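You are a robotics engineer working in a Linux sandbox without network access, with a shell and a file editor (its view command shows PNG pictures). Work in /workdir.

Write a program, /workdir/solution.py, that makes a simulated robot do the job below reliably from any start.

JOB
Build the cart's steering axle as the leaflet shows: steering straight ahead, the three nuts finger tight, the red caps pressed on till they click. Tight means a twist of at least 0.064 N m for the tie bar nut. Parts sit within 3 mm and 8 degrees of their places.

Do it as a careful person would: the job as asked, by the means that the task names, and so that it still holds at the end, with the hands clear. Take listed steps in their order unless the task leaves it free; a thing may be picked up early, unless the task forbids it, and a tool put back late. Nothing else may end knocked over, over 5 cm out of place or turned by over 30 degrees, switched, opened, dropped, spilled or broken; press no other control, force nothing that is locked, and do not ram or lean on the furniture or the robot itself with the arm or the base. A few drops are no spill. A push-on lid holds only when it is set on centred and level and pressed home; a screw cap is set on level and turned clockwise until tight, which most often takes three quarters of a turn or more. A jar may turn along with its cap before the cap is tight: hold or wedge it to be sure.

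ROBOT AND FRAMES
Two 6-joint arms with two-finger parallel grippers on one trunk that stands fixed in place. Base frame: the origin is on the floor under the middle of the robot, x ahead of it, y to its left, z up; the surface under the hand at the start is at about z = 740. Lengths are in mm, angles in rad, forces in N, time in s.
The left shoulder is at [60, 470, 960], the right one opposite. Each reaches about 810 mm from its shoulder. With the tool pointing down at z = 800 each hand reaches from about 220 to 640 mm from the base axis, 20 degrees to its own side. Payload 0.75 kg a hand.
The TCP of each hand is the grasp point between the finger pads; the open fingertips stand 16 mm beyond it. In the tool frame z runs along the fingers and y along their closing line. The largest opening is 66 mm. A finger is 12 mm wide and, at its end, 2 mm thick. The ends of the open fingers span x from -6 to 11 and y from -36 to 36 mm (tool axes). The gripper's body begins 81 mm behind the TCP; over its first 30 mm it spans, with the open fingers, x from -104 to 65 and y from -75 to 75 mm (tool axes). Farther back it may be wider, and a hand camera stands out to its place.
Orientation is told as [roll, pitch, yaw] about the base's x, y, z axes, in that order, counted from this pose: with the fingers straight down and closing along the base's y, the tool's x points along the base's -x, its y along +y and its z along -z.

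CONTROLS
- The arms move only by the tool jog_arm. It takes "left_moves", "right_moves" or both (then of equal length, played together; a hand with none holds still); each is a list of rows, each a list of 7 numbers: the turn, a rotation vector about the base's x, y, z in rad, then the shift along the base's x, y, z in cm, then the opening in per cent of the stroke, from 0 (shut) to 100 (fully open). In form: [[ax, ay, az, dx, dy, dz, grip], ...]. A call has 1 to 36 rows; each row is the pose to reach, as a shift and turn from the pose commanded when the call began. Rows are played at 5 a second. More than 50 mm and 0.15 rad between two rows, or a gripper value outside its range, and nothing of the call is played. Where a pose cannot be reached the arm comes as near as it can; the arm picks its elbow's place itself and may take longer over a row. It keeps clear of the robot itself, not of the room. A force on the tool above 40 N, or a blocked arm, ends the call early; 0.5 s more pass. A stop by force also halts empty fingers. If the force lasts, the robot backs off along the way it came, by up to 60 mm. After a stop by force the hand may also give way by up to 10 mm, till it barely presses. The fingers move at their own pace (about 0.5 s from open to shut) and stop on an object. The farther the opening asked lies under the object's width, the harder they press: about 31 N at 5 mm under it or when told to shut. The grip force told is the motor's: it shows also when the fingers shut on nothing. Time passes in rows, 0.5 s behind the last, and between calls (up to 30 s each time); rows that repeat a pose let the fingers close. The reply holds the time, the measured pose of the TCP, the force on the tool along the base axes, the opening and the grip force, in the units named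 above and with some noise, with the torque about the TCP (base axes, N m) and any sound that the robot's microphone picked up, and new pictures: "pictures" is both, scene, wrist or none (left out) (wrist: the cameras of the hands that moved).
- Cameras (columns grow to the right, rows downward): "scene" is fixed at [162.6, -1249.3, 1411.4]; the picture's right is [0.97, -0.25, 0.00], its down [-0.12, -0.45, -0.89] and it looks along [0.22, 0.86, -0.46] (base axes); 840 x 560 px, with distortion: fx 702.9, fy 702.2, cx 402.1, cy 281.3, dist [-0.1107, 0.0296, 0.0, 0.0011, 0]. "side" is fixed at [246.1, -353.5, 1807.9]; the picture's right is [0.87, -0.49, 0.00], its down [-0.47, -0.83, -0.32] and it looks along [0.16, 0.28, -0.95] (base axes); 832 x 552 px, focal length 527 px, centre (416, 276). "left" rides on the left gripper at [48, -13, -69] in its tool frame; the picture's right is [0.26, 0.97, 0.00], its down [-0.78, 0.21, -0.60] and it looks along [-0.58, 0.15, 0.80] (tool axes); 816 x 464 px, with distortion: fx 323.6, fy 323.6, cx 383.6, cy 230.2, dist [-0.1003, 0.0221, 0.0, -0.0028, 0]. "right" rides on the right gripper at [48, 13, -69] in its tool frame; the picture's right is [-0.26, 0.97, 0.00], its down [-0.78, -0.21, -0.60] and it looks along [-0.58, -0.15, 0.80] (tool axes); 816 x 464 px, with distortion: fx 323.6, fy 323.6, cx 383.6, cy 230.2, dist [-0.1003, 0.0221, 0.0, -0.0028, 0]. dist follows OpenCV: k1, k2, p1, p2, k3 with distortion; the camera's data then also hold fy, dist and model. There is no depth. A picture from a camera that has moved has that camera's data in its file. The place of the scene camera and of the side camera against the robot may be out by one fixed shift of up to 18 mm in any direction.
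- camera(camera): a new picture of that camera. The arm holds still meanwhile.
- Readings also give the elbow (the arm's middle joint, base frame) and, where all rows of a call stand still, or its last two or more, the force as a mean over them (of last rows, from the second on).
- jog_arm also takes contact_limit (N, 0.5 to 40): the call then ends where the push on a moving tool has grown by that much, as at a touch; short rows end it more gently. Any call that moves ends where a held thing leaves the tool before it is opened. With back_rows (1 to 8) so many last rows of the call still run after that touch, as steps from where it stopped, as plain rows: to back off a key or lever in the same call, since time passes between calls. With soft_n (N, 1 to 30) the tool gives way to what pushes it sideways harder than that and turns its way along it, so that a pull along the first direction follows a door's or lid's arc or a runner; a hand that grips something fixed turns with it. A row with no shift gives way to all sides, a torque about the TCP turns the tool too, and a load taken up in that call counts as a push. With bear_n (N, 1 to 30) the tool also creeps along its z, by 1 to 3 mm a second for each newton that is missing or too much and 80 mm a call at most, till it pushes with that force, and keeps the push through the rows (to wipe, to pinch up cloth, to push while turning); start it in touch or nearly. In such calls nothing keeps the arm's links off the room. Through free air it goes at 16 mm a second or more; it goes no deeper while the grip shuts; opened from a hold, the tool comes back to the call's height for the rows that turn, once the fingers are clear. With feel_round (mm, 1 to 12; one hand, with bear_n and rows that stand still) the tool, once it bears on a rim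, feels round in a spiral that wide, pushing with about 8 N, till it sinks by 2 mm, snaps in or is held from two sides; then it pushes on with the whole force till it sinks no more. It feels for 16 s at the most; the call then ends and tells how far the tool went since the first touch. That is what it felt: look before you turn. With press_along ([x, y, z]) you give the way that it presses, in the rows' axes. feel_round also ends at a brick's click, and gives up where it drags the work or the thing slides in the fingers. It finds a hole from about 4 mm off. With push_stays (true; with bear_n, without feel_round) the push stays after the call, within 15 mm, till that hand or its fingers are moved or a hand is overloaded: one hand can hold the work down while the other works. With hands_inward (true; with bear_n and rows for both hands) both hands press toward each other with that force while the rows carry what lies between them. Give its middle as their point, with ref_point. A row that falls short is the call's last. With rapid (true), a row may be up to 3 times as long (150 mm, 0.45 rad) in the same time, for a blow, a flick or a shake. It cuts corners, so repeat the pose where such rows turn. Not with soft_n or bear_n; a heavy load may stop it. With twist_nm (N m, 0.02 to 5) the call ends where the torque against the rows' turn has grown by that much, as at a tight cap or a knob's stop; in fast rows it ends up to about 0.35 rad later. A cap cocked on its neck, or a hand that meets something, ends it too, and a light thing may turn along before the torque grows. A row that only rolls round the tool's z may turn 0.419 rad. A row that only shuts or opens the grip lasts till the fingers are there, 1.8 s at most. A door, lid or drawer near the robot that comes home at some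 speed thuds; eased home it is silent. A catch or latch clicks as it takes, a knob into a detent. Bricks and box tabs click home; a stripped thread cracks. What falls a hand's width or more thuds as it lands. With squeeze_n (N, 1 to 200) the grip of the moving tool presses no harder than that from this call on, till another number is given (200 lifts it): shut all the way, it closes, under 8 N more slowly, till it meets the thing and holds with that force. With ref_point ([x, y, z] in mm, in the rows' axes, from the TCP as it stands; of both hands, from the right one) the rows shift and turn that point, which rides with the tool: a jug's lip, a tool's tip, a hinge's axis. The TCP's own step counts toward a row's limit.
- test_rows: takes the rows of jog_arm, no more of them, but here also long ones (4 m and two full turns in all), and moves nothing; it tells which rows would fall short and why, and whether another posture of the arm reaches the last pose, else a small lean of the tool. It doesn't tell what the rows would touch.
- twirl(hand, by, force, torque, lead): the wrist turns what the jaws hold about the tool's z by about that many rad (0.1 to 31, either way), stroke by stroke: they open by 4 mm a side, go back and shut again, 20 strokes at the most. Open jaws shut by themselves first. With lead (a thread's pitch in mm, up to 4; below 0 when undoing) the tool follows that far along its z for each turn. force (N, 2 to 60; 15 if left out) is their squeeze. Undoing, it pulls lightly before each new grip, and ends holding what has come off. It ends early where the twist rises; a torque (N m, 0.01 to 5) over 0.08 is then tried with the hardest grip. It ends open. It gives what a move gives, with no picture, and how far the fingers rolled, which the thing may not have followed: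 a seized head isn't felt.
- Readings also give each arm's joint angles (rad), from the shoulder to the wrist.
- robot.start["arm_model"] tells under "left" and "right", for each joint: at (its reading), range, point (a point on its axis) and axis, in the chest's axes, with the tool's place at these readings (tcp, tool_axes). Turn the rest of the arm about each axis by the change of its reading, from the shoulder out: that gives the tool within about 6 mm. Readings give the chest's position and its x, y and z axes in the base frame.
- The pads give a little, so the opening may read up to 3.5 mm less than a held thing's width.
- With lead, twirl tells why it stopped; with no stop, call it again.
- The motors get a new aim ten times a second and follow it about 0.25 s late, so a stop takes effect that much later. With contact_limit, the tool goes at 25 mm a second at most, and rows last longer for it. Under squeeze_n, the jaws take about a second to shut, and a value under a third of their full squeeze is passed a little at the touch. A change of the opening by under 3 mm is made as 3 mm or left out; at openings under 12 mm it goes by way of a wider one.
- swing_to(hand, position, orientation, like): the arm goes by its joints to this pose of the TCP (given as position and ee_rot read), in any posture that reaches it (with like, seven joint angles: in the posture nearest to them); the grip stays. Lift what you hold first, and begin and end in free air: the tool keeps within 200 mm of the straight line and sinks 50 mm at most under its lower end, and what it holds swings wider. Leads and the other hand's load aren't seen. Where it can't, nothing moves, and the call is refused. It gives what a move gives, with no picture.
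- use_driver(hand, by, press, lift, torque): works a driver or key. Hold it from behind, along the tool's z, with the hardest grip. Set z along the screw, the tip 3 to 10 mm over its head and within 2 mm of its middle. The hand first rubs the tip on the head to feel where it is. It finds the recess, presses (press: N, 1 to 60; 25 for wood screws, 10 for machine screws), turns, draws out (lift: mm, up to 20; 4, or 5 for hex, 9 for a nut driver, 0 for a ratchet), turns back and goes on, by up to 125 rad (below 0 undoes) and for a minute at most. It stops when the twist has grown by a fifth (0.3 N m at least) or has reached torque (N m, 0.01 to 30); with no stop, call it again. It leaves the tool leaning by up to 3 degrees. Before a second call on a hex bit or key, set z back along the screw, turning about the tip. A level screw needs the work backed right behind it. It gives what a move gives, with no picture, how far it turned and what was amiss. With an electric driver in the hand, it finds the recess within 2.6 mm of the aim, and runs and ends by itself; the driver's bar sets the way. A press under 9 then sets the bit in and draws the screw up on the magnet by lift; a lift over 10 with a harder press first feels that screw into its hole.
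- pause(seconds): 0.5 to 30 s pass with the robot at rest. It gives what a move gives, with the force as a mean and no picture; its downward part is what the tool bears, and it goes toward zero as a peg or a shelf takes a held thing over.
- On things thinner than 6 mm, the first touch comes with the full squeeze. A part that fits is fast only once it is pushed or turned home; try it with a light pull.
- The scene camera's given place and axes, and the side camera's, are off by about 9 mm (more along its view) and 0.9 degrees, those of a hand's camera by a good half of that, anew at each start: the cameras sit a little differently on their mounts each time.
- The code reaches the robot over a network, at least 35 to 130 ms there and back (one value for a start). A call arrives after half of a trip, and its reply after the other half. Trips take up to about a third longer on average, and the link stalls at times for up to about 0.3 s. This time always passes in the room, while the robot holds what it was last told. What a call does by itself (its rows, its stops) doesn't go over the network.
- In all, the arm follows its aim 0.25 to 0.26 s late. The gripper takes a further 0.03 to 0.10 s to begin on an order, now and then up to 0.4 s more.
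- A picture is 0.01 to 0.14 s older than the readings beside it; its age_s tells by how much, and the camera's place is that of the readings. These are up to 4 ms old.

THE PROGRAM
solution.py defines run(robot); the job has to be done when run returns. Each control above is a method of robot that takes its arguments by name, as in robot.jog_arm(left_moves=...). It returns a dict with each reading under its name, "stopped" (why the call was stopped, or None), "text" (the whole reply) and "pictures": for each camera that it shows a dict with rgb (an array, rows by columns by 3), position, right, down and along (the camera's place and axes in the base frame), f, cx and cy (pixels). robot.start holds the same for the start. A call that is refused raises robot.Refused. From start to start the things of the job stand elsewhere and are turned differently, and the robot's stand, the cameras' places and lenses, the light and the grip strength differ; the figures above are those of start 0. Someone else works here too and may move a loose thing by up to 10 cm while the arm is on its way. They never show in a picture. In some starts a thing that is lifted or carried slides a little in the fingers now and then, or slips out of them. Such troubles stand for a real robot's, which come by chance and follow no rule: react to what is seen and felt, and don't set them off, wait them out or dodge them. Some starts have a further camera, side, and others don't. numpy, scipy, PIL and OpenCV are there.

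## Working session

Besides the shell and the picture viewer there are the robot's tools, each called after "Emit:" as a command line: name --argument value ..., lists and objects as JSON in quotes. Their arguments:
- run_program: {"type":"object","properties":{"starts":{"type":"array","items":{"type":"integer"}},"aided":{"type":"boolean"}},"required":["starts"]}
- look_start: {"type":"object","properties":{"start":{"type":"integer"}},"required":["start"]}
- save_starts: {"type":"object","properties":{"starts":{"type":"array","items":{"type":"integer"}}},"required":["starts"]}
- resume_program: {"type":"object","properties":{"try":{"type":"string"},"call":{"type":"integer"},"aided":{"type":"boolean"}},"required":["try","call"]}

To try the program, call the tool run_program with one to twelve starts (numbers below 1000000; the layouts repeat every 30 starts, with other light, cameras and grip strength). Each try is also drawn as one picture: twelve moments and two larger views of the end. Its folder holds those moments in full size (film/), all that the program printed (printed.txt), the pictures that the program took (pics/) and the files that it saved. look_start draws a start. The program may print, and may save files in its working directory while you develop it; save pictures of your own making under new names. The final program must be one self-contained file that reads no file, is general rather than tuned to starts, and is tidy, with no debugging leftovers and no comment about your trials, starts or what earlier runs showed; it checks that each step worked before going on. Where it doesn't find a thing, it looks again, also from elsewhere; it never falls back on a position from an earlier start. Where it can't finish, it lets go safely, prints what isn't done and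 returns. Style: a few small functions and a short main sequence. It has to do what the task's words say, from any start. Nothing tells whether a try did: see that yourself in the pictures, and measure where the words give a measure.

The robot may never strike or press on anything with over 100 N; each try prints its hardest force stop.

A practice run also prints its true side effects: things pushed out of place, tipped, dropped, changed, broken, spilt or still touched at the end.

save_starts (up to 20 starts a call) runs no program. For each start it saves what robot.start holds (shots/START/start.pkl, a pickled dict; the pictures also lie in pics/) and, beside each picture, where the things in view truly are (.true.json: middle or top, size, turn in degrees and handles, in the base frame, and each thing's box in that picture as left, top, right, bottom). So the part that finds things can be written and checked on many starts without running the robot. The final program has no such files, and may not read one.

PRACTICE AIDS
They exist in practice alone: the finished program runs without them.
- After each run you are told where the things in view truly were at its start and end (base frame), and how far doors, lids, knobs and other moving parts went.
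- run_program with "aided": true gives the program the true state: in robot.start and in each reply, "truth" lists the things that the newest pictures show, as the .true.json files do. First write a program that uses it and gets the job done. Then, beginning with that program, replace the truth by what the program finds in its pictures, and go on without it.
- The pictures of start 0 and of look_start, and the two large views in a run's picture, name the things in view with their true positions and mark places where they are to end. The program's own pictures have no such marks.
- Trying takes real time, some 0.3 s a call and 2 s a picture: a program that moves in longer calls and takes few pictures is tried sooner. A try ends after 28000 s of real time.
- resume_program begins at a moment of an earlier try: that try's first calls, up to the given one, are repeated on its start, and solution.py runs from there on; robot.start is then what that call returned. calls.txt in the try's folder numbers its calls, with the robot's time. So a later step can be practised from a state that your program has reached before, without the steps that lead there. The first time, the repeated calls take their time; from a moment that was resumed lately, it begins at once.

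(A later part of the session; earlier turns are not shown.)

```bash
cd /workdir && cat src/a_geometry.py src/b_models.py src/c_view.py
```

```text
"""Builds the cart's steering axle as its leaflet shows, with two arms and their hand cameras.

All places are in the jig's frame: the origin lies on the board under the middle kingpin, x points
away from the robot, y to its left and z up. Lengths are in mm and angles in rad.
"""
import contextlib
import functools
import itertools

import cv2
import numpy as np
from scipy import ndimage
from scipy.spatial import ConvexHull
from scipy.spatial.transform import Rotation

X, Y, Z = np.eye(3)
DOWN = np.diag([-1.0, 1.0, -1.0])
norm = np.linalg.norm


# ---------------------------------------------------------------- poses and solids

def unit(v):
    return v / np.maximum(norm(v, axis=-1, keepdims=True), 1e-12)


def turn(vector):
    vector = np.asarray(vector, float)
    return cv2.Rodrigues(vector)[0] if vector.ndim == 1 else Rotation.from_rotvec(vector).as_matrix()


def turn_of(rotation):
    return Rotation.from_matrix(rotation[:3, :3]).as_rotvec()


def pose(place=(0, 0, 0), rotation=np.eye(3)):
    T = np.zeros(np.broadcast_shapes(np.shape(place)[:-1], rotation.shape[:-2]) + (4, 4))
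    T[..., :3, :3], T[..., :3, 3], T[..., 3, 3] = rotation, place, 1
    return T


def nudge(six):
    """The pose made of a shift and a rotation vector."""
    return pose(six[:3], turn(six[3:]))


def inverse(T):
    return pose(-T[:3, :3].T @ T[:3, 3], T[:3, :3].T)


def carry(T, points):
    return np.asarray(points, float) @ np.swapaxes(T[..., :3, :3], -1, -2) + (T[:3, 3] if T.ndim == 2 else T[..., None, :3, 3])


def shifted(T, by):
    return pose(T[..., :3, 3] + by, T[..., :3, :3])


def wrap(angle):
    return (angle + np.pi) % (2 * np.pi) - np.pi


def yaw_of(T):
    return np.arctan2(T[1, 0] - T[0, 1], T[0, 0] + T[1, 1])


def angle_between(a, b):
    return np.arccos(np.clip(unit(a) @ unit(b), -1, 1))


def righting(axis):
    """The smallest rotation that takes this axis to the vertical."""
    return turn(unit(np.cross(axis, Z) + 1e-9 * X) * angle_between(axis, Z))


class Solid:
    """A convex solid of one colour, with sample points along its edges."""

    def __init__(self, colour, corners, step=2.5):
        hull = ConvexHull(corners)
        self.colour, self.corners = colour, hull.points[hull.vertices]
        self.planes = np.unique(hull.equations.round(5), axis=0)
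        self.middle = (self.corners.min(0) + self.corners.max(0)) / 2
        self.radius = norm(self.corners - self.middle, axis=1).max()
        rows = []
        for face, corner in itertools.product(range(len(hull.simplices)), range(3)):
            other = hull.neighbors[face, corner]
            first, second = hull.equations[face, :3], hull.equations[other, :3]
            if other > face and first @ second < 0.9999:
                a, b = hull.points[np.delete(hull.simplices[face], corner)]
                count = max(1, round(norm(b - a) / step))
                rows += [[a + (b - a) * (i + 0.5) / count, unit(b - a), first, second] for i in range(count)]
        self.samples = np.array(rows).transpose(1, 0, 2)

    def surface(self, cell):
        """Patches of the faces, about a cell wide: their middles, and their normals times their areas."""
        hull, random = ConvexHull(self.corners), np.random.default_rng(0)
        a, b, c = hull.points[hull.simplices].transpose(1, 0, 2)
        areas = norm(np.cross(b - a, c - a), axis=1) / 2
        faces = random.choice(len(areas), 20000, p=areas / areas.sum())
        points = (hull.points[hull.simplices[faces]] * random.dirichlet(np.ones(3), len(faces))[..., None]).sum(1)
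        normals = hull.equations[faces, :3]
        keys = np.c_[np.floor((points - self.middle) / cell), (1.3 * normals).round()]
        groups = np.unique(keys, axis=0, return_inverse=True)[1].ravel()
        sums = np.array([np.bincount(groups, column) for column in np.c_[points, normals, np.ones(len(faces))].T]).T
        sums = sums[sums[:, 6] > 0.15 * np.median(sums[:, 6])]
        return sums[:, :3] / sums[:, 6:], sums[:, 3:6] * areas.sum() / len(faces)

    def outline(self, eye):
        """Points and tangents of the silhouette as seen from the eye."""
        points, tangents, first, second = self.samples
        a, b = ((eye - points) * first).sum(1), ((eye - points) * second).sum(1)
        edge = a * b < 0
        sign = np.sign((np.cross(points - eye, tangents) * (first + second)).sum(1))
        return points[edge], (tangents * sign[:, None])[edge]

    def depth(self, eye, rays):
        """How far each ray goes till it meets the solid."""
        far = np.full(len(rays), np.inf)
        to = self.middle - eye
        along = rays @ to
        near = np.flatnonzero((to @ to - along ** 2 < self.radius ** 2) & (along > -self.radius))
        if len(near):
            slope = rays[near] @ self.planes[:, :3].T + 1e-12
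            t = -(self.planes[:, :3] @ eye + self.planes[:, 3]) / slope
            enter, leave = np.where(slope < 0, t, 0).max(1), np.where(slope > 0, t, np.inf).min(1)
            far[near] = np.where(enter < leave, enter, np.inf)
        return far


def thinned(points, cell):
    return points[np.unique((points / cell).round(), axis=0, return_index=True)[1]]


def circle(x, y, radius, sides=32):
    angles = np.arange(sides) * 2 * np.pi / sides
    return np.c_[x + radius * np.cos(angles), y + radius * np.sin(angles)]


def rounded(x0, x1, y0, y1, radius):
    return np.vstack([circle(x, y, radius, 16) for x in (x0 + radius, x1 - radius) for y in (y0 + radius, y1 - radius)])


def plate(colour, z0, z1, *outlines, step=2.5):
    points = np.vstack(outlines)
    return Solid(colour, np.vstack([np.c_[points, np.full(len(points), z)] for z in (z0, z1)]), step)


def box(colour, x0, x1, y0, y1, z0, z1, step=2.5):
    return plate(colour, z0, z1, list(itertools.product((x0, x1), (y0, y1))), step=step)


def lathe(colour, profile, x=0, y=0, place=np.eye(4), sides=32):
    """A turned solid from its (radius, height) profile."""
    rings = [np.c_[circle(x, y, radius, sides), np.full(sides, z)] for radius, z in profile]
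    return Solid(colour, carry(place, np.vstack(rings)), 1.5)


def cast(eye, rays, scene):
    """For each ray the distance to the first solid of the scene, and that solid's colour."""
    far, colour = np.full(len(rays), np.inf), np.full(len(rays), '', 'U8')
    for solids, T in scene:
        own_eye, own_rays = (eye - T[:3, 3]) @ T[:3, :3], rays @ T[:3, :3]
        for solid in solids:
            depth = solid.depth(own_eye, own_rays)
            colour[depth < far] = solid.colour
            far = np.minimum(far, depth)
    return far, colour

# ---------------------------------------------------------------- what things look like

WOODS = {'board', 'table', 'block'}
WOOD_COLOURS = {'board': np.array([200.0, 168.0, 108.0]), 'table': np.array([165.0, 122.0, 72.0])}

# For finding edges: signals of the linear channels that fall at a thing's outline, and the backgrounds where they do.
SIGNALS = {
    'black': (lambda r, g, b: -25 * r ** 0.55, WOODS | {'stand'}),
    'board': (lambda r, g, b: 35 * g ** 0.62, {'table'}),
    'block': (lambda r, g, b: -18 * g ** 0.62, {'board'}),
    'white': (lambda r, g, b: 45 * (b + 0.02) / (r + 0.04), WOODS | {'mirror', 'rim', 'stand'}),
    'red': (lambda r, g, b: 30 * (0.8 * r - 1.3 * g), WOODS | {'black', 'mirror', 'white', 'hand'}),
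    'orange': (lambda r, g, b: 30 * (0.8 * r - 1.2 * g), WOODS | {'black', 'mirror', 'hand'}),
    'blue': (lambda r, g, b: 30 * (b - 0.7 * r), WOODS | {'black', 'brass', 'mirror', 'hand'}),
    'brass': (lambda r, g, b: -60 * (b + 0.01) / (g + 0.02), WOODS | {'black', 'blue', 'white', 'hand'}),
}

# For finding things: margins that are over 0 on a colour, and over 1 where it is plain.
TESTS = {
    'black': lambda r, g, b: np.minimum((62 - r) / 15, (1.6 * r + 20 - b) / 6),
    'white': lambda r, g, b: np.minimum((b - 0.655 * r) / (0.05 * r + 1), np.minimum(r - 62, 1.15 * r - b) / 12),
    'rim': lambda r, g, b: TESTS['white'](r, g, b),
    'red': lambda r, g, b: np.minimum((0.68 * r - 14 - g) / 6, (0.18 * r + 1 - g + b) / (0.04 * r + 1)),
    'orange': lambda r, g, b: np.minimum((0.6 * r - 6 - g) / 8, (g - b - 0.2 * r) / (0.04 * r + 1)),
    'blue': lambda r, g, b: np.minimum(b - 1.1 * r - 12, b - g - 10) / 6,
    'brass': lambda r, g, b: np.minimum((0.5 * g - 2 - b) / (0.05 * g + 1), (g - 0.56 * r) / 4),
    'wood': lambda r, g, b: np.minimum((0.655 * r - b) / (0.05 * r + 1), (r - 45) / 15),
}

LOOKALIKES = {'white': ['rim'], 'rim': ['white'], 'brass': ['rim', 'white', 'black', 'block', 'stand'], 'orange': ['block', 'stand']}

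TABLE_TOP, BEAM_TOP, PIN_TOP = -12.0, 24.7, 74.7
BOARD_X, BOARD_Y = (-134.4, 184.0), (-419.0, 419.0)
PINS, LEVER, PLATE, STUD_TOP, HUB_TOP = (-140.0, 0.0, 140.0), 80.0, 4.0, 30.3, 32.0
PEGS, BAR_REST = [(-43.4, y, 9.0) for y in (-232, -284, -336)], (153.0, 0.0, 14.0)


def both(function):
    return [solid for side in (-1, 1) for solid in function(side)]


def beam():
    section = rounded(-12.5, 12.5, 0, BEAM_TOP, 2)
    tube = Solid('black', [(x, y, z) for x, z in section for y in (-165, 165)])
    tabs = [plate('black', 0, 2.3, rounded(-45, 45, y - 14, y + 14, 4)) for y in (-85, 85)]
    pins = [lathe('mirror', [(6, BEAM_TOP), (6, PIN_TOP - 1.5), (4.6, PIN_TOP - 0.3)], 0, y) for y in PINS]
    return [tube] + tabs + pins + [lathe('white', [(4.8, PIN_TOP - 0.3), (4.8, PIN_TOP)], 0, y) for y in PINS]


def blocks(side):
    return [box('block', -23, 23, side * 165.5, side * 175.5, 0, 17.4),
            *both(lambda end: [box('block', end * 13, end * 23, side * 110.5, side * 165.5, 0, 17.4)]),
            box('stand', 132, 173, side * 94, side * 106, 0, 14), box('stand', 44, 65, side * 315, side * 326, 0, 11)]


def finger(side):
    """A finger in the tool's frame at no opening: its tip exactly, the rest generously."""
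    def frustum(colour, *faces):
        return Solid(colour, [(x, side * y, z) for xs, ys, z in faces for x in xs for y in ys], 1.0)
    bulge = [(x, side * y, z) for x, z in circle(8, -42, 19, 12) for y in (5, 30)]
    return [frustum('black', ((-1.6, 8.4), (0, 1.7), 15.8), ((-15, 15.2), (3.6, 19), -22)),
            frustum('hand', ((-14, 16), (3, 19), -17), ((-28, 22), (7, 40), -81)), Solid('hand', bulge, 10)]


JIG = [box('table', -190, 480, -750, 750, -40, TABLE_TOP, 200), box('board', *BOARD_X, *BOARD_Y, TABLE_TOP, 0, 10),
       *beam(), *both(blocks), lathe('block', [(12.7, 0), (12.7, 21)], -95, -125),
       *[lathe('stand', [(6.5, 0), (6.5, 9)], x, y) for x, y, _ in PEGS]]
FINGERS = {side: finger(side) for side in (-1, 1)}
FINGER_SKIN = np.vstack([thinned(solid.samples[0], cell) for solid, cell in zip(FINGERS[1], (4, 10, 12))])
FINGERTIPS = np.array([(-1.6, 0, 15.8), (8.4, 0, 15.8)])
BODY_SKIN = np.mgrid[-104:65:7j, -75:75:7j, -81:-150:2j].reshape(3, -1).T


class Kind:
    """A kind of part. Its frame lies as it is fitted, with the origin at the lower mouth of its bore.

    A grip is the point between the pads, the closing direction, the width and a cost.
    A round part looks the same after one of its so many turns, and an even one also upside down.
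    A handle is a set of grips by which the part is moved without being lifted.
    """

    def __init__(self, name, colour, solids, grips, turns=1, even=False, rests=(0,), marks=None, handle=None):
        self.name, self.colour, self.solids, self.turns, self.even = name, colour, solids, turns, even
        self.grips, self.handle = grips, handle and Kind(name, colour, solids, handle, marks=[None])
        self.rests = [[tilt] for tilt in rests]
        self.slants = [0.4, 0.8, 1.2, 1.9, 2.3, 2.7] if turns > 1 else [0.1, 0.2, 0.35, 0.55]
        corners = np.vstack([solid.corners for solid in solids])
        self.middle, self.height = (corners.min(0) + corners.max(0)) / 2, corners[:, 2].max()
        self.radius = norm(corners - self.middle, axis=1).max()
        self.skin = thinned(np.vstack([solid.samples[0] for solid in solids]), 3.5 if self.radius < 100 else 6)
        self.marks = marks or [self.open_surface(solid) for solid in solids if solid.colour in TESTS]

    def open_surface(self, solid):
        """The patches of one of its solids that no other hides."""
        points, areas = solid.surface(np.clip(self.radius / 4.5 if self.radius < 120 else 8, 2, 0.6 * solid.radius))
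        hidden = [(points @ other.planes[:, :3].T + other.planes[:, 3] < 0.02).all(1) for other in self.solids if other is not solid]
        keep = ~np.any(hidden + [np.zeros(len(points), bool)], 0)
        return solid.colour, (points - 0.9 * unit(areas))[keep], areas[keep] * (3 if solid.colour == 'brass' else 1)


def faced_ring(radius, height):
    """A ring of which only the faces have a colour of their own."""
    return [lathe('rim', [(radius - 0.05, 0.1), (radius - 0.05, height - 0.1)]),
            *[lathe('white', [(radius, z), (radius, z + 0.1)]) for z in (0, height - 0.1)]]


def hub_and_stud():
    return [lathe('black', [(10.7, 0), (10.7, HUB_TOP)]),
            lathe('brass', [(4, PLATE), (4, STUD_TOP - 1.4), (2.6, STUD_TOP)], LEVER)]


def plate_grips(x, width):
    return [((x, 0, 1.5), side * Y, width, 100 / abs(x) - 1.4) for side in (-1, 1)]


def edge_grips(y, width):
    """Grips across the tie bar, which holds even if the closing line slants."""
    return [((0, y, 0.5), turn(Y * slant)[:, 0] * side, width, 4 * abs(slant)) for slant in np.arange(-6, 7) * 0.07 for side in (-1, 1)]


def across(width, *heights):
    return [(Z * height, Y, width, 0.3 * rank) for rank, height in enumerate(heights)]


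def hub_grips(weight):
    """Grips on a hub, the better the more they close along the line to where its weight lies."""
    return [(Z * height, (*closing, 0), 21.6, cost + abs(closing @ (weight[1], -weight[0])) / 10)
            for closing in circle(0, 0, 1, 24) for height, cost in ((17, 0), (25, 0.7))]


def knuckle(name, side):
    outward = pose(Z * 17, turn(-X * side * np.pi / 2))
    solids = [plate('black', 0, PLATE, circle(0, 0, 11), circle(LEVER, 0, 11)), *hub_and_stud(),
              lathe('black', [(9, 5), (9, 16.6)], place=outward), lathe('white', [(5.9, 16.6), (5.9, 66)], place=outward)]
    return Kind(name, 'black', solids, hub_grips((18, 14 * side)), handle=plate_grips(64, 22) + plate_grips(52, 22))


def yoke():
    waist = [(x, side * y) for x, y in ((-40, 16), (-12, 23), (20, 23)) for side in (-1, 1)]
    solids = [plate('black', 0, PLATE, outline) for outline in (rounded(-94, -10, -16, 16, 12.5), [*waist, *rounded(50, 92, -15.3, 15.3, 12)])]
    return Kind('yoke', 'black', solids + hub_and_stud(), hub_grips((4, 0)), handle=plate_grips(-70, 32) + plate_grips(-50, 32))


def tie_bar():
    outlines = [rounded(-10.6, 10.6, -20, 151.2, 4), [*circle(0, -141, 10.6), (-10.6, 20), (10.6, 20)],
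                [(side * x, end * y) for x, y in ((17.8, 2), (17, 6.5), (10.6, 30)) for side in (-1, 1) for end in (-1, 1)]]
    grips, ends = edge_grips(0, 34.5) + [(0 * Z, side * X, 34.5, 1) for side in (-1, 1)], edge_grips(-128, 21) + edge_grips(128, 21)
    return Kind('tie bar', 'black', [plate('black', 0, PLATE, outline) for outline in outlines], grips, handle=ends)


def leaflet():
    slope = pose(Z * TABLE_TOP, turn(-Y * 1.08))
    paper = [(x, y, 0) for x in (4, 30, 70) for y in (-200, 200)] + [(4, y, 0) for y in range(-180, 181, 30)]
    around = [(-7, y, TABLE_TOP) for y in range(-200, 201, 40)] + [(x, y, TABLE_TOP) for x in (0, 8) for y in (-212, 212)]
    marks = [('white', carry(slope, paper), np.tile(slope[:3, 2], (len(paper), 1))), ('wood', np.array(around), np.tile(Z, (len(around), 1)))]
    sheet = carry(slope, box('paper', 0, 290, -206, 206, -3, 0, 100).corners)
    return Kind('leaflet', 'white', [Solid('paper', np.vstack([sheet, sheet * (1, 1, 0) + (20, 0, TABLE_TOP)]), 50)], [], marks=marks)


COLLAR = Kind('thrust collar', 'white', faced_ring(12.3, 8), across(24.6, 5, 7), 24, True, (0, np.pi / 2))
WASHER = Kind('washer', 'white', faced_ring(10.1, 2), across(20, 1, 0), 24, True)
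SPACER = Kind('spacer', 'blue', [lathe('blue', [(7.8, 0), (7.8, 10)])], across(15.6, 5.5, 7.5), 24, True, (0, np.pi / 2))
CAP = Kind('red cap', 'red', [lathe('red', [(11, 0), (11, 11.5), (9, 14)])], across(22, 7, 9), 24, rests=(0, np.pi / 2, np.pi))
NUT = Kind('nut', 'brass', [lathe('brass', [(7.4, 0), (7.4, 5.5)], sides=6), lathe('brass', [(6.2, 5), (6.2, 7.5), (5.5, 8)])],
           [((-2.6, 0, 4.3), Y, 13, 0), ((0, 2.6, 4), X, 14.6, 3)], 6, rests=(0, np.pi / 2, np.pi))
DRAWBAR_PIN = Kind('drawbar pin', 'orange', [lathe('mirror', [(4, 0), (4, 30)]), lathe('orange', [(10, 30), (10, 42), (8.5, 44)])],
                   across(20, 36), 24, rests=(0, 1.37, np.pi))
BEAM = Kind('beam', 'black', JIG[1:], [], marks=[None])
YOKE, TIE_BAR, LEAFLET = yoke(), tie_bar(), leaflet()
RIGHT_KNUCKLE, LEFT_KNUCKLE = knuckle('right knuckle', -1), knuckle('left knuckle', 1)
LINKS = (RIGHT_KNUCKLE, YOKE, LEFT_KNUCKLE)

# ---------------------------------------------------------------- pictures

class View:
    """A hand camera's picture, with the camera's pose and the fingers that stand in it."""

    def __init__(self, picture, q, opening, mount):
        self.rgb, self.q, self.opening, self.mount = picture['rgb'], q, opening, mount
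        self.camera, self.tool, self.fingers, self.gain = None, None, [], None
        self.focal = np.array([picture['f'], picture.get('fy', picture['f'])])
        self.centre = np.array([picture['cx'], picture['cy']]) - 0.5
        self.dist = np.array(picture.get('dist', np.zeros(5)), float)
        self.signals, self.smooth = {}, cv2.GaussianBlur(self.rgb, (0, 0), 0.9)

    @property
    def eye(self):
        return self.camera[:3, 3]

    def flat(self, points, camera=None):
        """Undistorted picture coordinates of points."""
        seen = carry(inverse(self.camera if camera is None else camera), points)
        return seen[..., :2] / np.maximum(seen[..., 2:], 1.0)

    def distort(self, flat):
        k1, k2, p1, p2, k3 = self.dist
        x, y = flat[..., 0], flat[..., 1]
        r = np.minimum(x * x + y * y, 3.5)
        gain = 1 + r * (k1 + r * (k2 + r * k3))
        bent = np.stack([x * gain + 2 * p1 * x * y + p2 * (r + 2 * x * x),
                         y * gain + 2 * p2 * x * y + p1 * (r + 2 * y * y)], -1)
        return bent * self.focal + self.centre

    def pixels(self, points):
        return self.distort(self.flat(points))

    def inside(self, pixels, margin=2):
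        return ((pixels >= margin) & (pixels <= np.array(self.rgb.shape[1::-1]) - 1 - margin)).all(-1)

    def aims_near(self, place):
        return angle_between(place - self.eye, self.tool[:3, :3] @ (-0.25, 0, 0.96)) < 0.45

    def rays(self, flat):
        return unit(np.c_[flat, np.ones(len(flat))] @ self.camera[:3, :3].T)

    def signal(self, colour):
        """An image that falls at the outline of things of this colour."""
        if colour not in self.signals:
            linear = cv2.GaussianBlur((self.rgb * self.balance() / 200) ** 1.6, (0, 0), 0.7)
            self.signals[colour] = SIGNALS[colour][0](*linear.transpose(2, 0, 1)).astype('f4')
        return self.signals[colour]

    def colours(self, pixels):
        """The balanced red, green and blue at a grid of pixels."""
        return (self.sample(self.smooth, pixels) * self.balance()).transpose(2, 0, 1)

    def balance(self):
        """The gains that give the wood its usual colour."""
        if self.gain is None:
            flat = np.mgrid[-1.2:1.3:0.06, -0.7:0.7:0.05].reshape(2, -1).T
            flat = flat[self.inside(self.distort(flat))]
            met = cast(self.eye, self.rays(flat), [(JIG[:2], np.eye(4))] + self.fingers)[1]
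            wood = 'board' if (met == 'board').sum() > 60 else 'table'
            u, v = self.distort(flat[met == wood]).astype(int).T
            colours = self.rgb[v, u].astype('f4')
            lit = colours[colours[:, 1] >= np.median(colours[:, 1])] if len(colours) > 30 else [WOOD_COLOURS[wood]]
            self.gain = (WOOD_COLOURS[wood] / np.maximum(np.median(lit, 0), 20)).astype('f4')
        return self.gain

    def edges(self, solids, T, scene, reach):
        """Looks for a body's silhouette within so many pixels of where it is expected.

        Gives the visible silhouette points in the body's frame, their normals and the edges' places
        in undistorted coordinates, and whether an edge was found.
        """
        eye = carry(inverse(T), self.eye)
        outlines = [solid.outline(eye) for solid in solids]
        own, tangents = (np.vstack([outline[i] for outline in outlines]) for i in (0, 1))
        colours = np.repeat([solid.colour for solid in solids], [len(outline[0]) for outline in outlines])
        points, pixel = carry(T, own), 1 / self.focal[0]
        flat = self.flat(points)
        along = unit(self.flat(carry(T, own + 0.1 * tangents)) - flat)
        normals = np.c_[-along[:, 1], along[:, 0]]
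        keep = self.inside(self.distort(flat), 4) & np.isin(colours, list(SIGNALS)) & (norm(flat, axis=1) < 1.8)
        own, points, flat, along, normals, colours = (a[keep] for a in (own, points, flat, along, normals, colours))
        probes = np.vstack([flat + normals * pixel * d for d in (-0.3, 1.0, 3.0)])
        far, met = (a.reshape(3, -1) for a in cast(self.eye, self.rays(probes), scene + self.fingers))
        distance = norm(points - self.eye, axis=1)
        keep = (far[0] > distance - 4) & (met[0] == colours) & (far[1:] > distance - 12).all(0)
        keep &= np.array([{a, b} <= SIGNALS[c][1] for c, a, b in zip(colours, *met[1:])], bool)
        own, flat, along, normals, colours = (a[keep] for a in (own, flat, along, normals, colours))
        steps = np.arange(-reach - 1.5, reach + 1.6, 0.5)
        offset, found = np.zeros(len(own)), np.zeros(len(own), bool)
        for colour in set(colours):
            rows = np.flatnonzero(colours == colour)
            line = flat[rows, None] + normals[rows, None] * steps[:, None] * pixel
            profile = np.mean([self.sample(self.signal(colour), self.distort(line + along[rows, None] * d * pixel))
                               for d in (-1, 0, 1)], 0)
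            offset[rows], found[rows] = steepest_fall(profile, steps, reach)
        return own, normals, flat + normals * offset[:, None] * pixel, found

    @staticmethod
    def sample(image, pixels):
        u, v = pixels.astype('f4').transpose(2, 0, 1)
        return cv2.remap(image, u, v, cv2.INTER_LINEAR, borderMode=cv2.BORDER_REPLICATE)

    def misses(self, edges, T, camera=None):
        """How many pixels the found edges lie from the body's outline at this pose."""
        own, normals, places, found = edges
        return ((self.flat(carry(T, own), camera) - places) * normals).sum(1)[found] * self.focal[0]


def steepest_fall(profiles, steps, reach):
    """Where each profile falls most steeply, with a liking for the middle, and whether that is an edge."""
    fall, at = profiles[:, :-4] - profiles[:, 4:], steps[2:-2]
    rows = np.arange(len(fall))
    peaks = (fall[:, 1:-1] >= fall[:, :-2]) & (fall[:, 1:-1] > fall[:, 2:])
    best = 1 + (fall[:, 1:-1] * peaks / (1 + (at[1:-1] / reach) ** 2)).argmax(1)
    a, b, c = (fall[rows, best + i] for i in (-1, 0, 1))
    fine = np.clip(0.5 * (a - c) / np.minimum(a - 2 * b + c, -1e-6), -1, 1)
    return at[best] + 0.5 * fine, peaks[rows, best - 1] & (b > 1)


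def solve(misses, start, mean, spread, scale, rounds=3):
    """Robust least squares on pixel misses, with a Gaussian prior. Gives the values and their covariance."""
    values, steps = np.array(start, float), np.diag(np.minimum(spread, 1.0) * 0.01)
    base = misses(values)
    slope = np.array([(misses(values + step) - base) / step.sum() for step in steps]).reshape(len(values), -1).T
    for _ in range(rounds):
        miss = base + slope @ (values - start)
        weight = 1 / (1 + (miss / scale) ** 2) ** 2 / max(scale, 1.0) ** 2 / 2
        covariance = np.linalg.inv(slope.T @ (slope * weight[:, None]) + np.diag(spread ** -2.0))
        values = values - covariance @ (slope.T @ (weight * miss) + (values - mean) / spread ** 2)
    return values, covariance
```

```bash
cd /workdir && cat src/d_arm.py src/e_calibration.py
```

```text
# ---------------------------------------------------------------- the arms

UPPER_ARM, FOREARM, HAND = 305.94, 300.0, 200.0
LOWEST = np.array([-2.9, -1.2, 0.45, -1.9, 0.35, -2.9])
HIGHEST = np.array([2.9, 1.39, 2.7, 1.9, 2.1, 2.9])
FRICTION = np.array([1.5, 12.0, 5.5, 2.0, 2.5, 1.5]) / 1000
SAG = np.array([0, 12.0, 5.0, 0, 5.0, 0]) / 1000
STROKE = 66.0


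def forward(q):
    """The tool's pose from the shoulder at one set of joint angles, or at many."""
    waist, lift, bend, twist, pitch, roll = q.T[..., None]
    upper = turn(Z * waist) @ turn(Y * lift)
    forearm = upper @ turn(Y * bend)
    tool = forearm @ turn(Z * twist) @ turn(Y * pitch) @ turn(Z * roll)
    return pose(upper[..., 2] * UPPER_ARM + forearm[..., 2] * FOREARM + tool[..., 2] * HAND, tool)


def backward(T):
    """The joint angles for one tool pose from the shoulder, or for many."""
    x, y, z = np.moveaxis(T[..., :3, 3] - HAND * T[..., :3, 2], -1, 0)
    waist = np.arctan2(y, x)
    bend = np.arccos(np.clip((x * x + y * y + z * z - UPPER_ARM ** 2 - FOREARM ** 2) / (2 * UPPER_ARM * FOREARM), -1, 0.93))
    lift = np.arctan2(np.hypot(x, y), z) - np.arctan2(FOREARM * np.sin(bend), UPPER_ARM + FOREARM * np.cos(bend))
    forearm = Rotation.from_euler('ZY', np.stack([waist, lift + bend], -1).reshape(-1, 2)).as_matrix()
    M = np.swapaxes(forearm, -1, -2).reshape(T[..., :3, :3].shape) @ T[..., :3, :3]
    return np.stack([waist, lift, bend, np.arctan2(M[..., 1, 2], M[..., 0, 2]), np.arccos(np.clip(M[..., 2, 2], -1, 1)),
                     np.arctan2(M[..., 2, 1], -M[..., 2, 0])], -1)


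def gap(T, goal):
    """The shift and the turn from a pose to a goal."""
    return np.r_[goal[:3, 3] - T[:3, 3], turn_of(goal[:3, :3] @ T[:3, :3].T)]


def hand_points(width):
    """Points on the outside of a hand that is this far open, in the tool's frame."""
    return np.vstack([BODY_SKIN] + [(FINGER_SKIN + Y * width / 2) * (1, side, 1) for side in FINGERS])


class Arm:
    """An arm with its camera. Its errors are the shoulder's place and the offsets of joints, fingers and camera."""

    def __init__(self, robot, hand):
        self.robot, self.hand, self.side = robot, hand, 1 if hand == 'left' else -1
        self.mounted = np.add(robot.start['chest position'], robot.start['arm_model'][hand]['point'][1])
        self.errors = np.r_[self.mounted - (430, 0, 752), np.zeros(15)]
        self.width, self.slack, self.lead, self.parked = STROKE, np.zeros(6), -SAG, False
        self.load, self.held, self.clicked = None, None, False
        self.read(robot.start)
        self.mount = self.look().mount
        self.anchor()

    def read(self, reply):
        self.reply, self.opening = reply, reply[self.hand + '_opening']
        self.clicked |= any(sound in str(reply.get('heard')) for sound in ('snap', 'click'))
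        rotation = Rotation.from_euler('xyz', reply[self.hand + '_ee_rot']).as_matrix() @ DOWN
        self.told = pose(reply[self.hand + '_position'], rotation)
        self.q = backward(shifted(self.told, -self.mounted))

    def anchor(self):
        """Commands the pose in which the arm stands as a whole, so that the rows that follow count from it exactly."""
        self.command = self.q + self.lead + FRICTION * self.slack
        T = shifted(forward(self.command), self.mounted)
        orientation = Rotation.from_matrix(T[:3, :3] @ DOWN).as_euler('xyz')
        with contextlib.suppress(self.robot.Refused):
            self.read(self.robot.swing_to(hand=self.hand, position=T[:3, 3].tolist(), orientation=orientation.tolist(),
                                          like=self.reply[self.hand + '_joint angles']))

    @property
    def shoulder(self):
        return self.errors[:3]

    @property
    def push(self):
        """The upward force on the tool."""
        return self.reply[self.hand + '_force'][2]

    @property
    def carried(self):
        return self.tool() @ self.held

    def holds(self, width):
        return width - 4 < self.opening < width + 3

    def tool(self, q=None, errors=None):
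        """The tool's true pose."""
        errors = self.errors if errors is None else errors
        return shifted(forward((self.q if q is None else q) + errors[3:9]), errors[:3]) @ pose(errors[9:12])

    def joints(self, T):
        """The readings at which the tool truly has this pose."""
        return backward(pose(-self.shoulder) @ T @ pose(-self.errors[9:12])) - self.errors[3:9]

    def reaches(self, T):
        q = self.joints(T)
        return ((q > LOWEST) & (q < HIGHEST)).all(-1)

    def slope(self, held):
        """How a held frame shifts and turns with each joint."""
        now = self.tool() @ held
        return np.array([gap(now, self.tool(self.q + step) @ held) for step in np.eye(6) * 1e-4]).T * 1e4

    def camera(self, view, errors=None):
        errors = self.errors if errors is None else errors
        return self.tool(view.q, errors) @ view.mount @ nudge(errors[12:])

    def place_view(self, view):
        view.camera, view.tool = self.camera(view), self.tool(view.q)
        view.fingers = [(FINGERS[side], view.tool @ pose(Y * side * view.opening / 2)) for side in FINGERS]

    def hand_points(self, width=None):
        """Points on the outside of the hand and of what it holds, in the tool's frame."""
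        points = hand_points(self.width if width is None else width)
        return points if self.load is None else np.vstack([points, carry(self.held, self.load.kind.skin)])

    def look(self):
        """The picture of the last reply, or else a new one."""
        if self.hand not in self.reply['pictures']:
            self.play([self.command], pictures='wrist')
        picture = self.reply['pictures'][self.hand]
        axes = Rotation.from_matrix(np.array([picture['right'], picture['down'], picture['along']]).T).as_matrix()
        view = View(picture, self.q, self.opening, inverse(self.told) @ pose(picture['position'], axes))
        self.place_view(view)
        return view

    def play(self, commands, **options):
        """Plays joint commands as rows."""
        start = forward(self.command)
        return self.send([gap(start, forward(command)) for command in commands], commands[-1], **options)

    def roll(self, by, shift=0 * Z, step=0.4, **options):
        """Rolls the hand round its own axis, while it creeps by a shift."""
        start, shares = forward(self.command), np.linspace(0, 1, int(max(abs(by) / step, norm(shift) / 1.8)) + 2)[1:]
        end, self.slack[5] = shifted(start @ pose(rotation=turn(Z * by)), shift), np.sign(by)
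        return self.send(np.outer(shares, np.r_[shift, by * start[:3, 2]]), backward(end), **options)

    def send(self, steps, command, **options):
        """Plays shifts and turns that end at a joint command. Tells whether nothing stopped them."""
        rows = [[*step[3:], *step[:3] / 10, 100 * self.width / STROKE] for step in steps]
        self.read(self.robot.jog_arm(**{self.hand + '_moves': np.array(rows).tolist()}, **options))
        self.command, self.parked = command, False
        whole = not self.reply['stopped'] and not any('out of reach' in key for key in self.reply)
        if not whole:
            self.anchor()
        return whole

    def follow(self, path, picture=False, touch=False):
        """Moves through joint readings. The commands lead by the friction, and by the sag as it was last seen in free air."""
        commands, last = [self.command], self.q
        for q in path:
            self.slack, last = np.clip(self.slack + (q - last) / 0.001, -1, 1), q
            command = q + self.lead + FRICTION * self.slack
            poses = forward(np.linspace(commands[-1], command, 7))
            steps = 6 * np.array([gap(a, b) for a, b in zip(poses, poses[1:])])
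            count = int(max(norm(steps[:, :3], axis=1).max() / 45, norm(steps[:, 3:], axis=1).max() / 0.135)) + 1
            commands += list(np.linspace(commands[-1], command, count + 1)[1:])
        commands = commands[1:]
        while len(commands) > 22:
            if not self.play(commands[:22]):
                return False
            commands = commands[22:]
        whole = self.play(commands + commands[-1:], **({'pictures': 'wrist'} if picture else {}))
        if not touch:
            self.lead = self.command - self.q - FRICTION * self.slack
        return whole

    def line(self, start, goal, step):
        """Joint readings along a straight line."""
        way = gap(start, goal)
        shares = np.linspace(0, 1, int(max(norm(way[:3]) / step, norm(way[3:]) / 0.1)) + 2)[1:]
        return [self.joints(pose(start[:3, 3] + way[:3] * s, turn(way[3:] * s) @ start[:3, :3])) for s in shares]

    def slide(self, goal, step=10.0, **options):
        return self.follow(self.line(self.tool(), goal, step), **options)

    def trim(self, goal, held=np.eye(4), tolerance=0.6, tries=3, touch=False):
        """Brings a held frame over its goal by small moves, mostly of the wrist, which has little friction."""
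        weights, costs = np.diag([10, 10, 2, 60, 60, 200.0]), np.diag([40, 400, 400, 40, 40, 40.0])
        for _ in range(tries):
            miss = gap(self.tool() @ held, goal)
            if norm(miss[:2]) < tolerance and abs(miss[2]) < 1.5 and abs(miss[5]) < tolerance / 60:
                break
            slope = weights @ self.slope(held)
            step = np.linalg.solve(slope.T @ slope + costs ** 2, slope.T @ weights @ miss)
            self.follow([self.q + 0.85 * step], touch=touch)

    def bear(self, force):
        """Bears straight down on what the hand touches."""
        self.play([self.command] * 12, bear_n=force, press_along=[0, 0, -1])

    def rise(self, height, **options):
        return self.slide(shifted(self.tool(), Z * height), **options)

    def grip(self, width, **options):
        self.width = float(np.clip(width, 0, STROKE))
        self.play([self.command] * 4, **options)

# ---------------------------------------------------------------- finding the jig and the arms' errors

ERROR_SPREAD = np.array([30, 30, 10] + [0.06] + [0.04] * 5 + [0.6] * 3 + [5] * 3 + [0.008] * 3)


def find_beam(view):
    """Where the beam's dark shape lies in a picture: how well it matches, and its pose."""
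    cell, half = 3.0, 110
    ground = (np.mgrid[-half:half + 1, -half:half + 1] * cell).reshape(2, -1).T
    points = np.c_[ground, np.full(len(ground), 12.0)]
    pixels = view.pixels(points)
    seen = view.inside(pixels) & np.isinf(cast(view.eye, unit(points - view.eye), view.fingers)[0])
    dark = TESTS['black'](*view.colours(pixels.reshape(2 * half + 1, -1, 2))) > 0
    image, best = ((dark - 0.1) * seen.reshape(dark.shape)).astype('f4'), (0, None)
    for yaw in np.arange(-0.3, 0.31, 0.04):
        ahead, y = ((np.mgrid[-66:67, -70:71] * cell).transpose(1, 2, 0) @ turn(Z * yaw)[:2, :2]).transpose(2, 0, 1)
        x, y = abs(ahead), abs(y)
        tube, tabs = (x < 13) & (y < 165), (x > 15) & (x < 50) & (abs(y - 85) < 16)
        around = (x < 60) & (y < 195) & ((x > 25) | (y > 180)) & ((x > 54) | (abs(y - 85) > 26))
        bar = (abs(ahead - 152) < 25) & (y < 150)
        shape = (tube + 2.0 * tabs - 0.5 * around + 0.4 * bar).astype('f4')
        scores = cv2.filter2D(image, -1, shape, borderType=cv2.BORDER_CONSTANT) / shape.clip(0).sum()
        if scores.max() > best[0]:
            best = scores.max(), pose((*ground[scores.argmax()], 0), turn(Z * yaw))
    return best


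def fit_errors(arm, views, prior, reaches):
    """Fits the arm's errors to the edges of the jig and of its own fingers. Gives the share that fits in each view."""
    for reach in reaches:
        found = []
        for view in views:
            arm.place_view(view)
            scene = [(JIG, np.eye(4))]
            view_reach = reach if view is views[-1] or reach < 4 else 4
            found.append((view.edges(JIG, np.eye(4), scene, view_reach),
                          [view.edges(solids[:1], T, scene, 1.5 * view_reach) for solids, T in view.fingers]))

        def misses(errors):
            parts = []
            for view, (jig, tips) in zip(views, found):
                camera, tool = arm.camera(view, errors), arm.tool(view.q, errors)
                parts.append(view.misses(jig, np.eye(4), camera))
                parts += [0.4 * view.misses(tip, tool @ pose(Y * side * view.opening / 2), camera) for side, tip in zip(FINGERS, tips)]
            return np.concatenate(parts)
        arm.errors = solve(misses, arm.errors, prior, ERROR_SPREAD, max(reach / 3, 0.6), 5)[0]
    for view in views:
        arm.place_view(view)
    return np.array([(abs(view.misses(jig, np.eye(4))) < 1.2).sum() / max(len(jig[0]), 50) for view, (jig, _) in zip(views, found)])
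```

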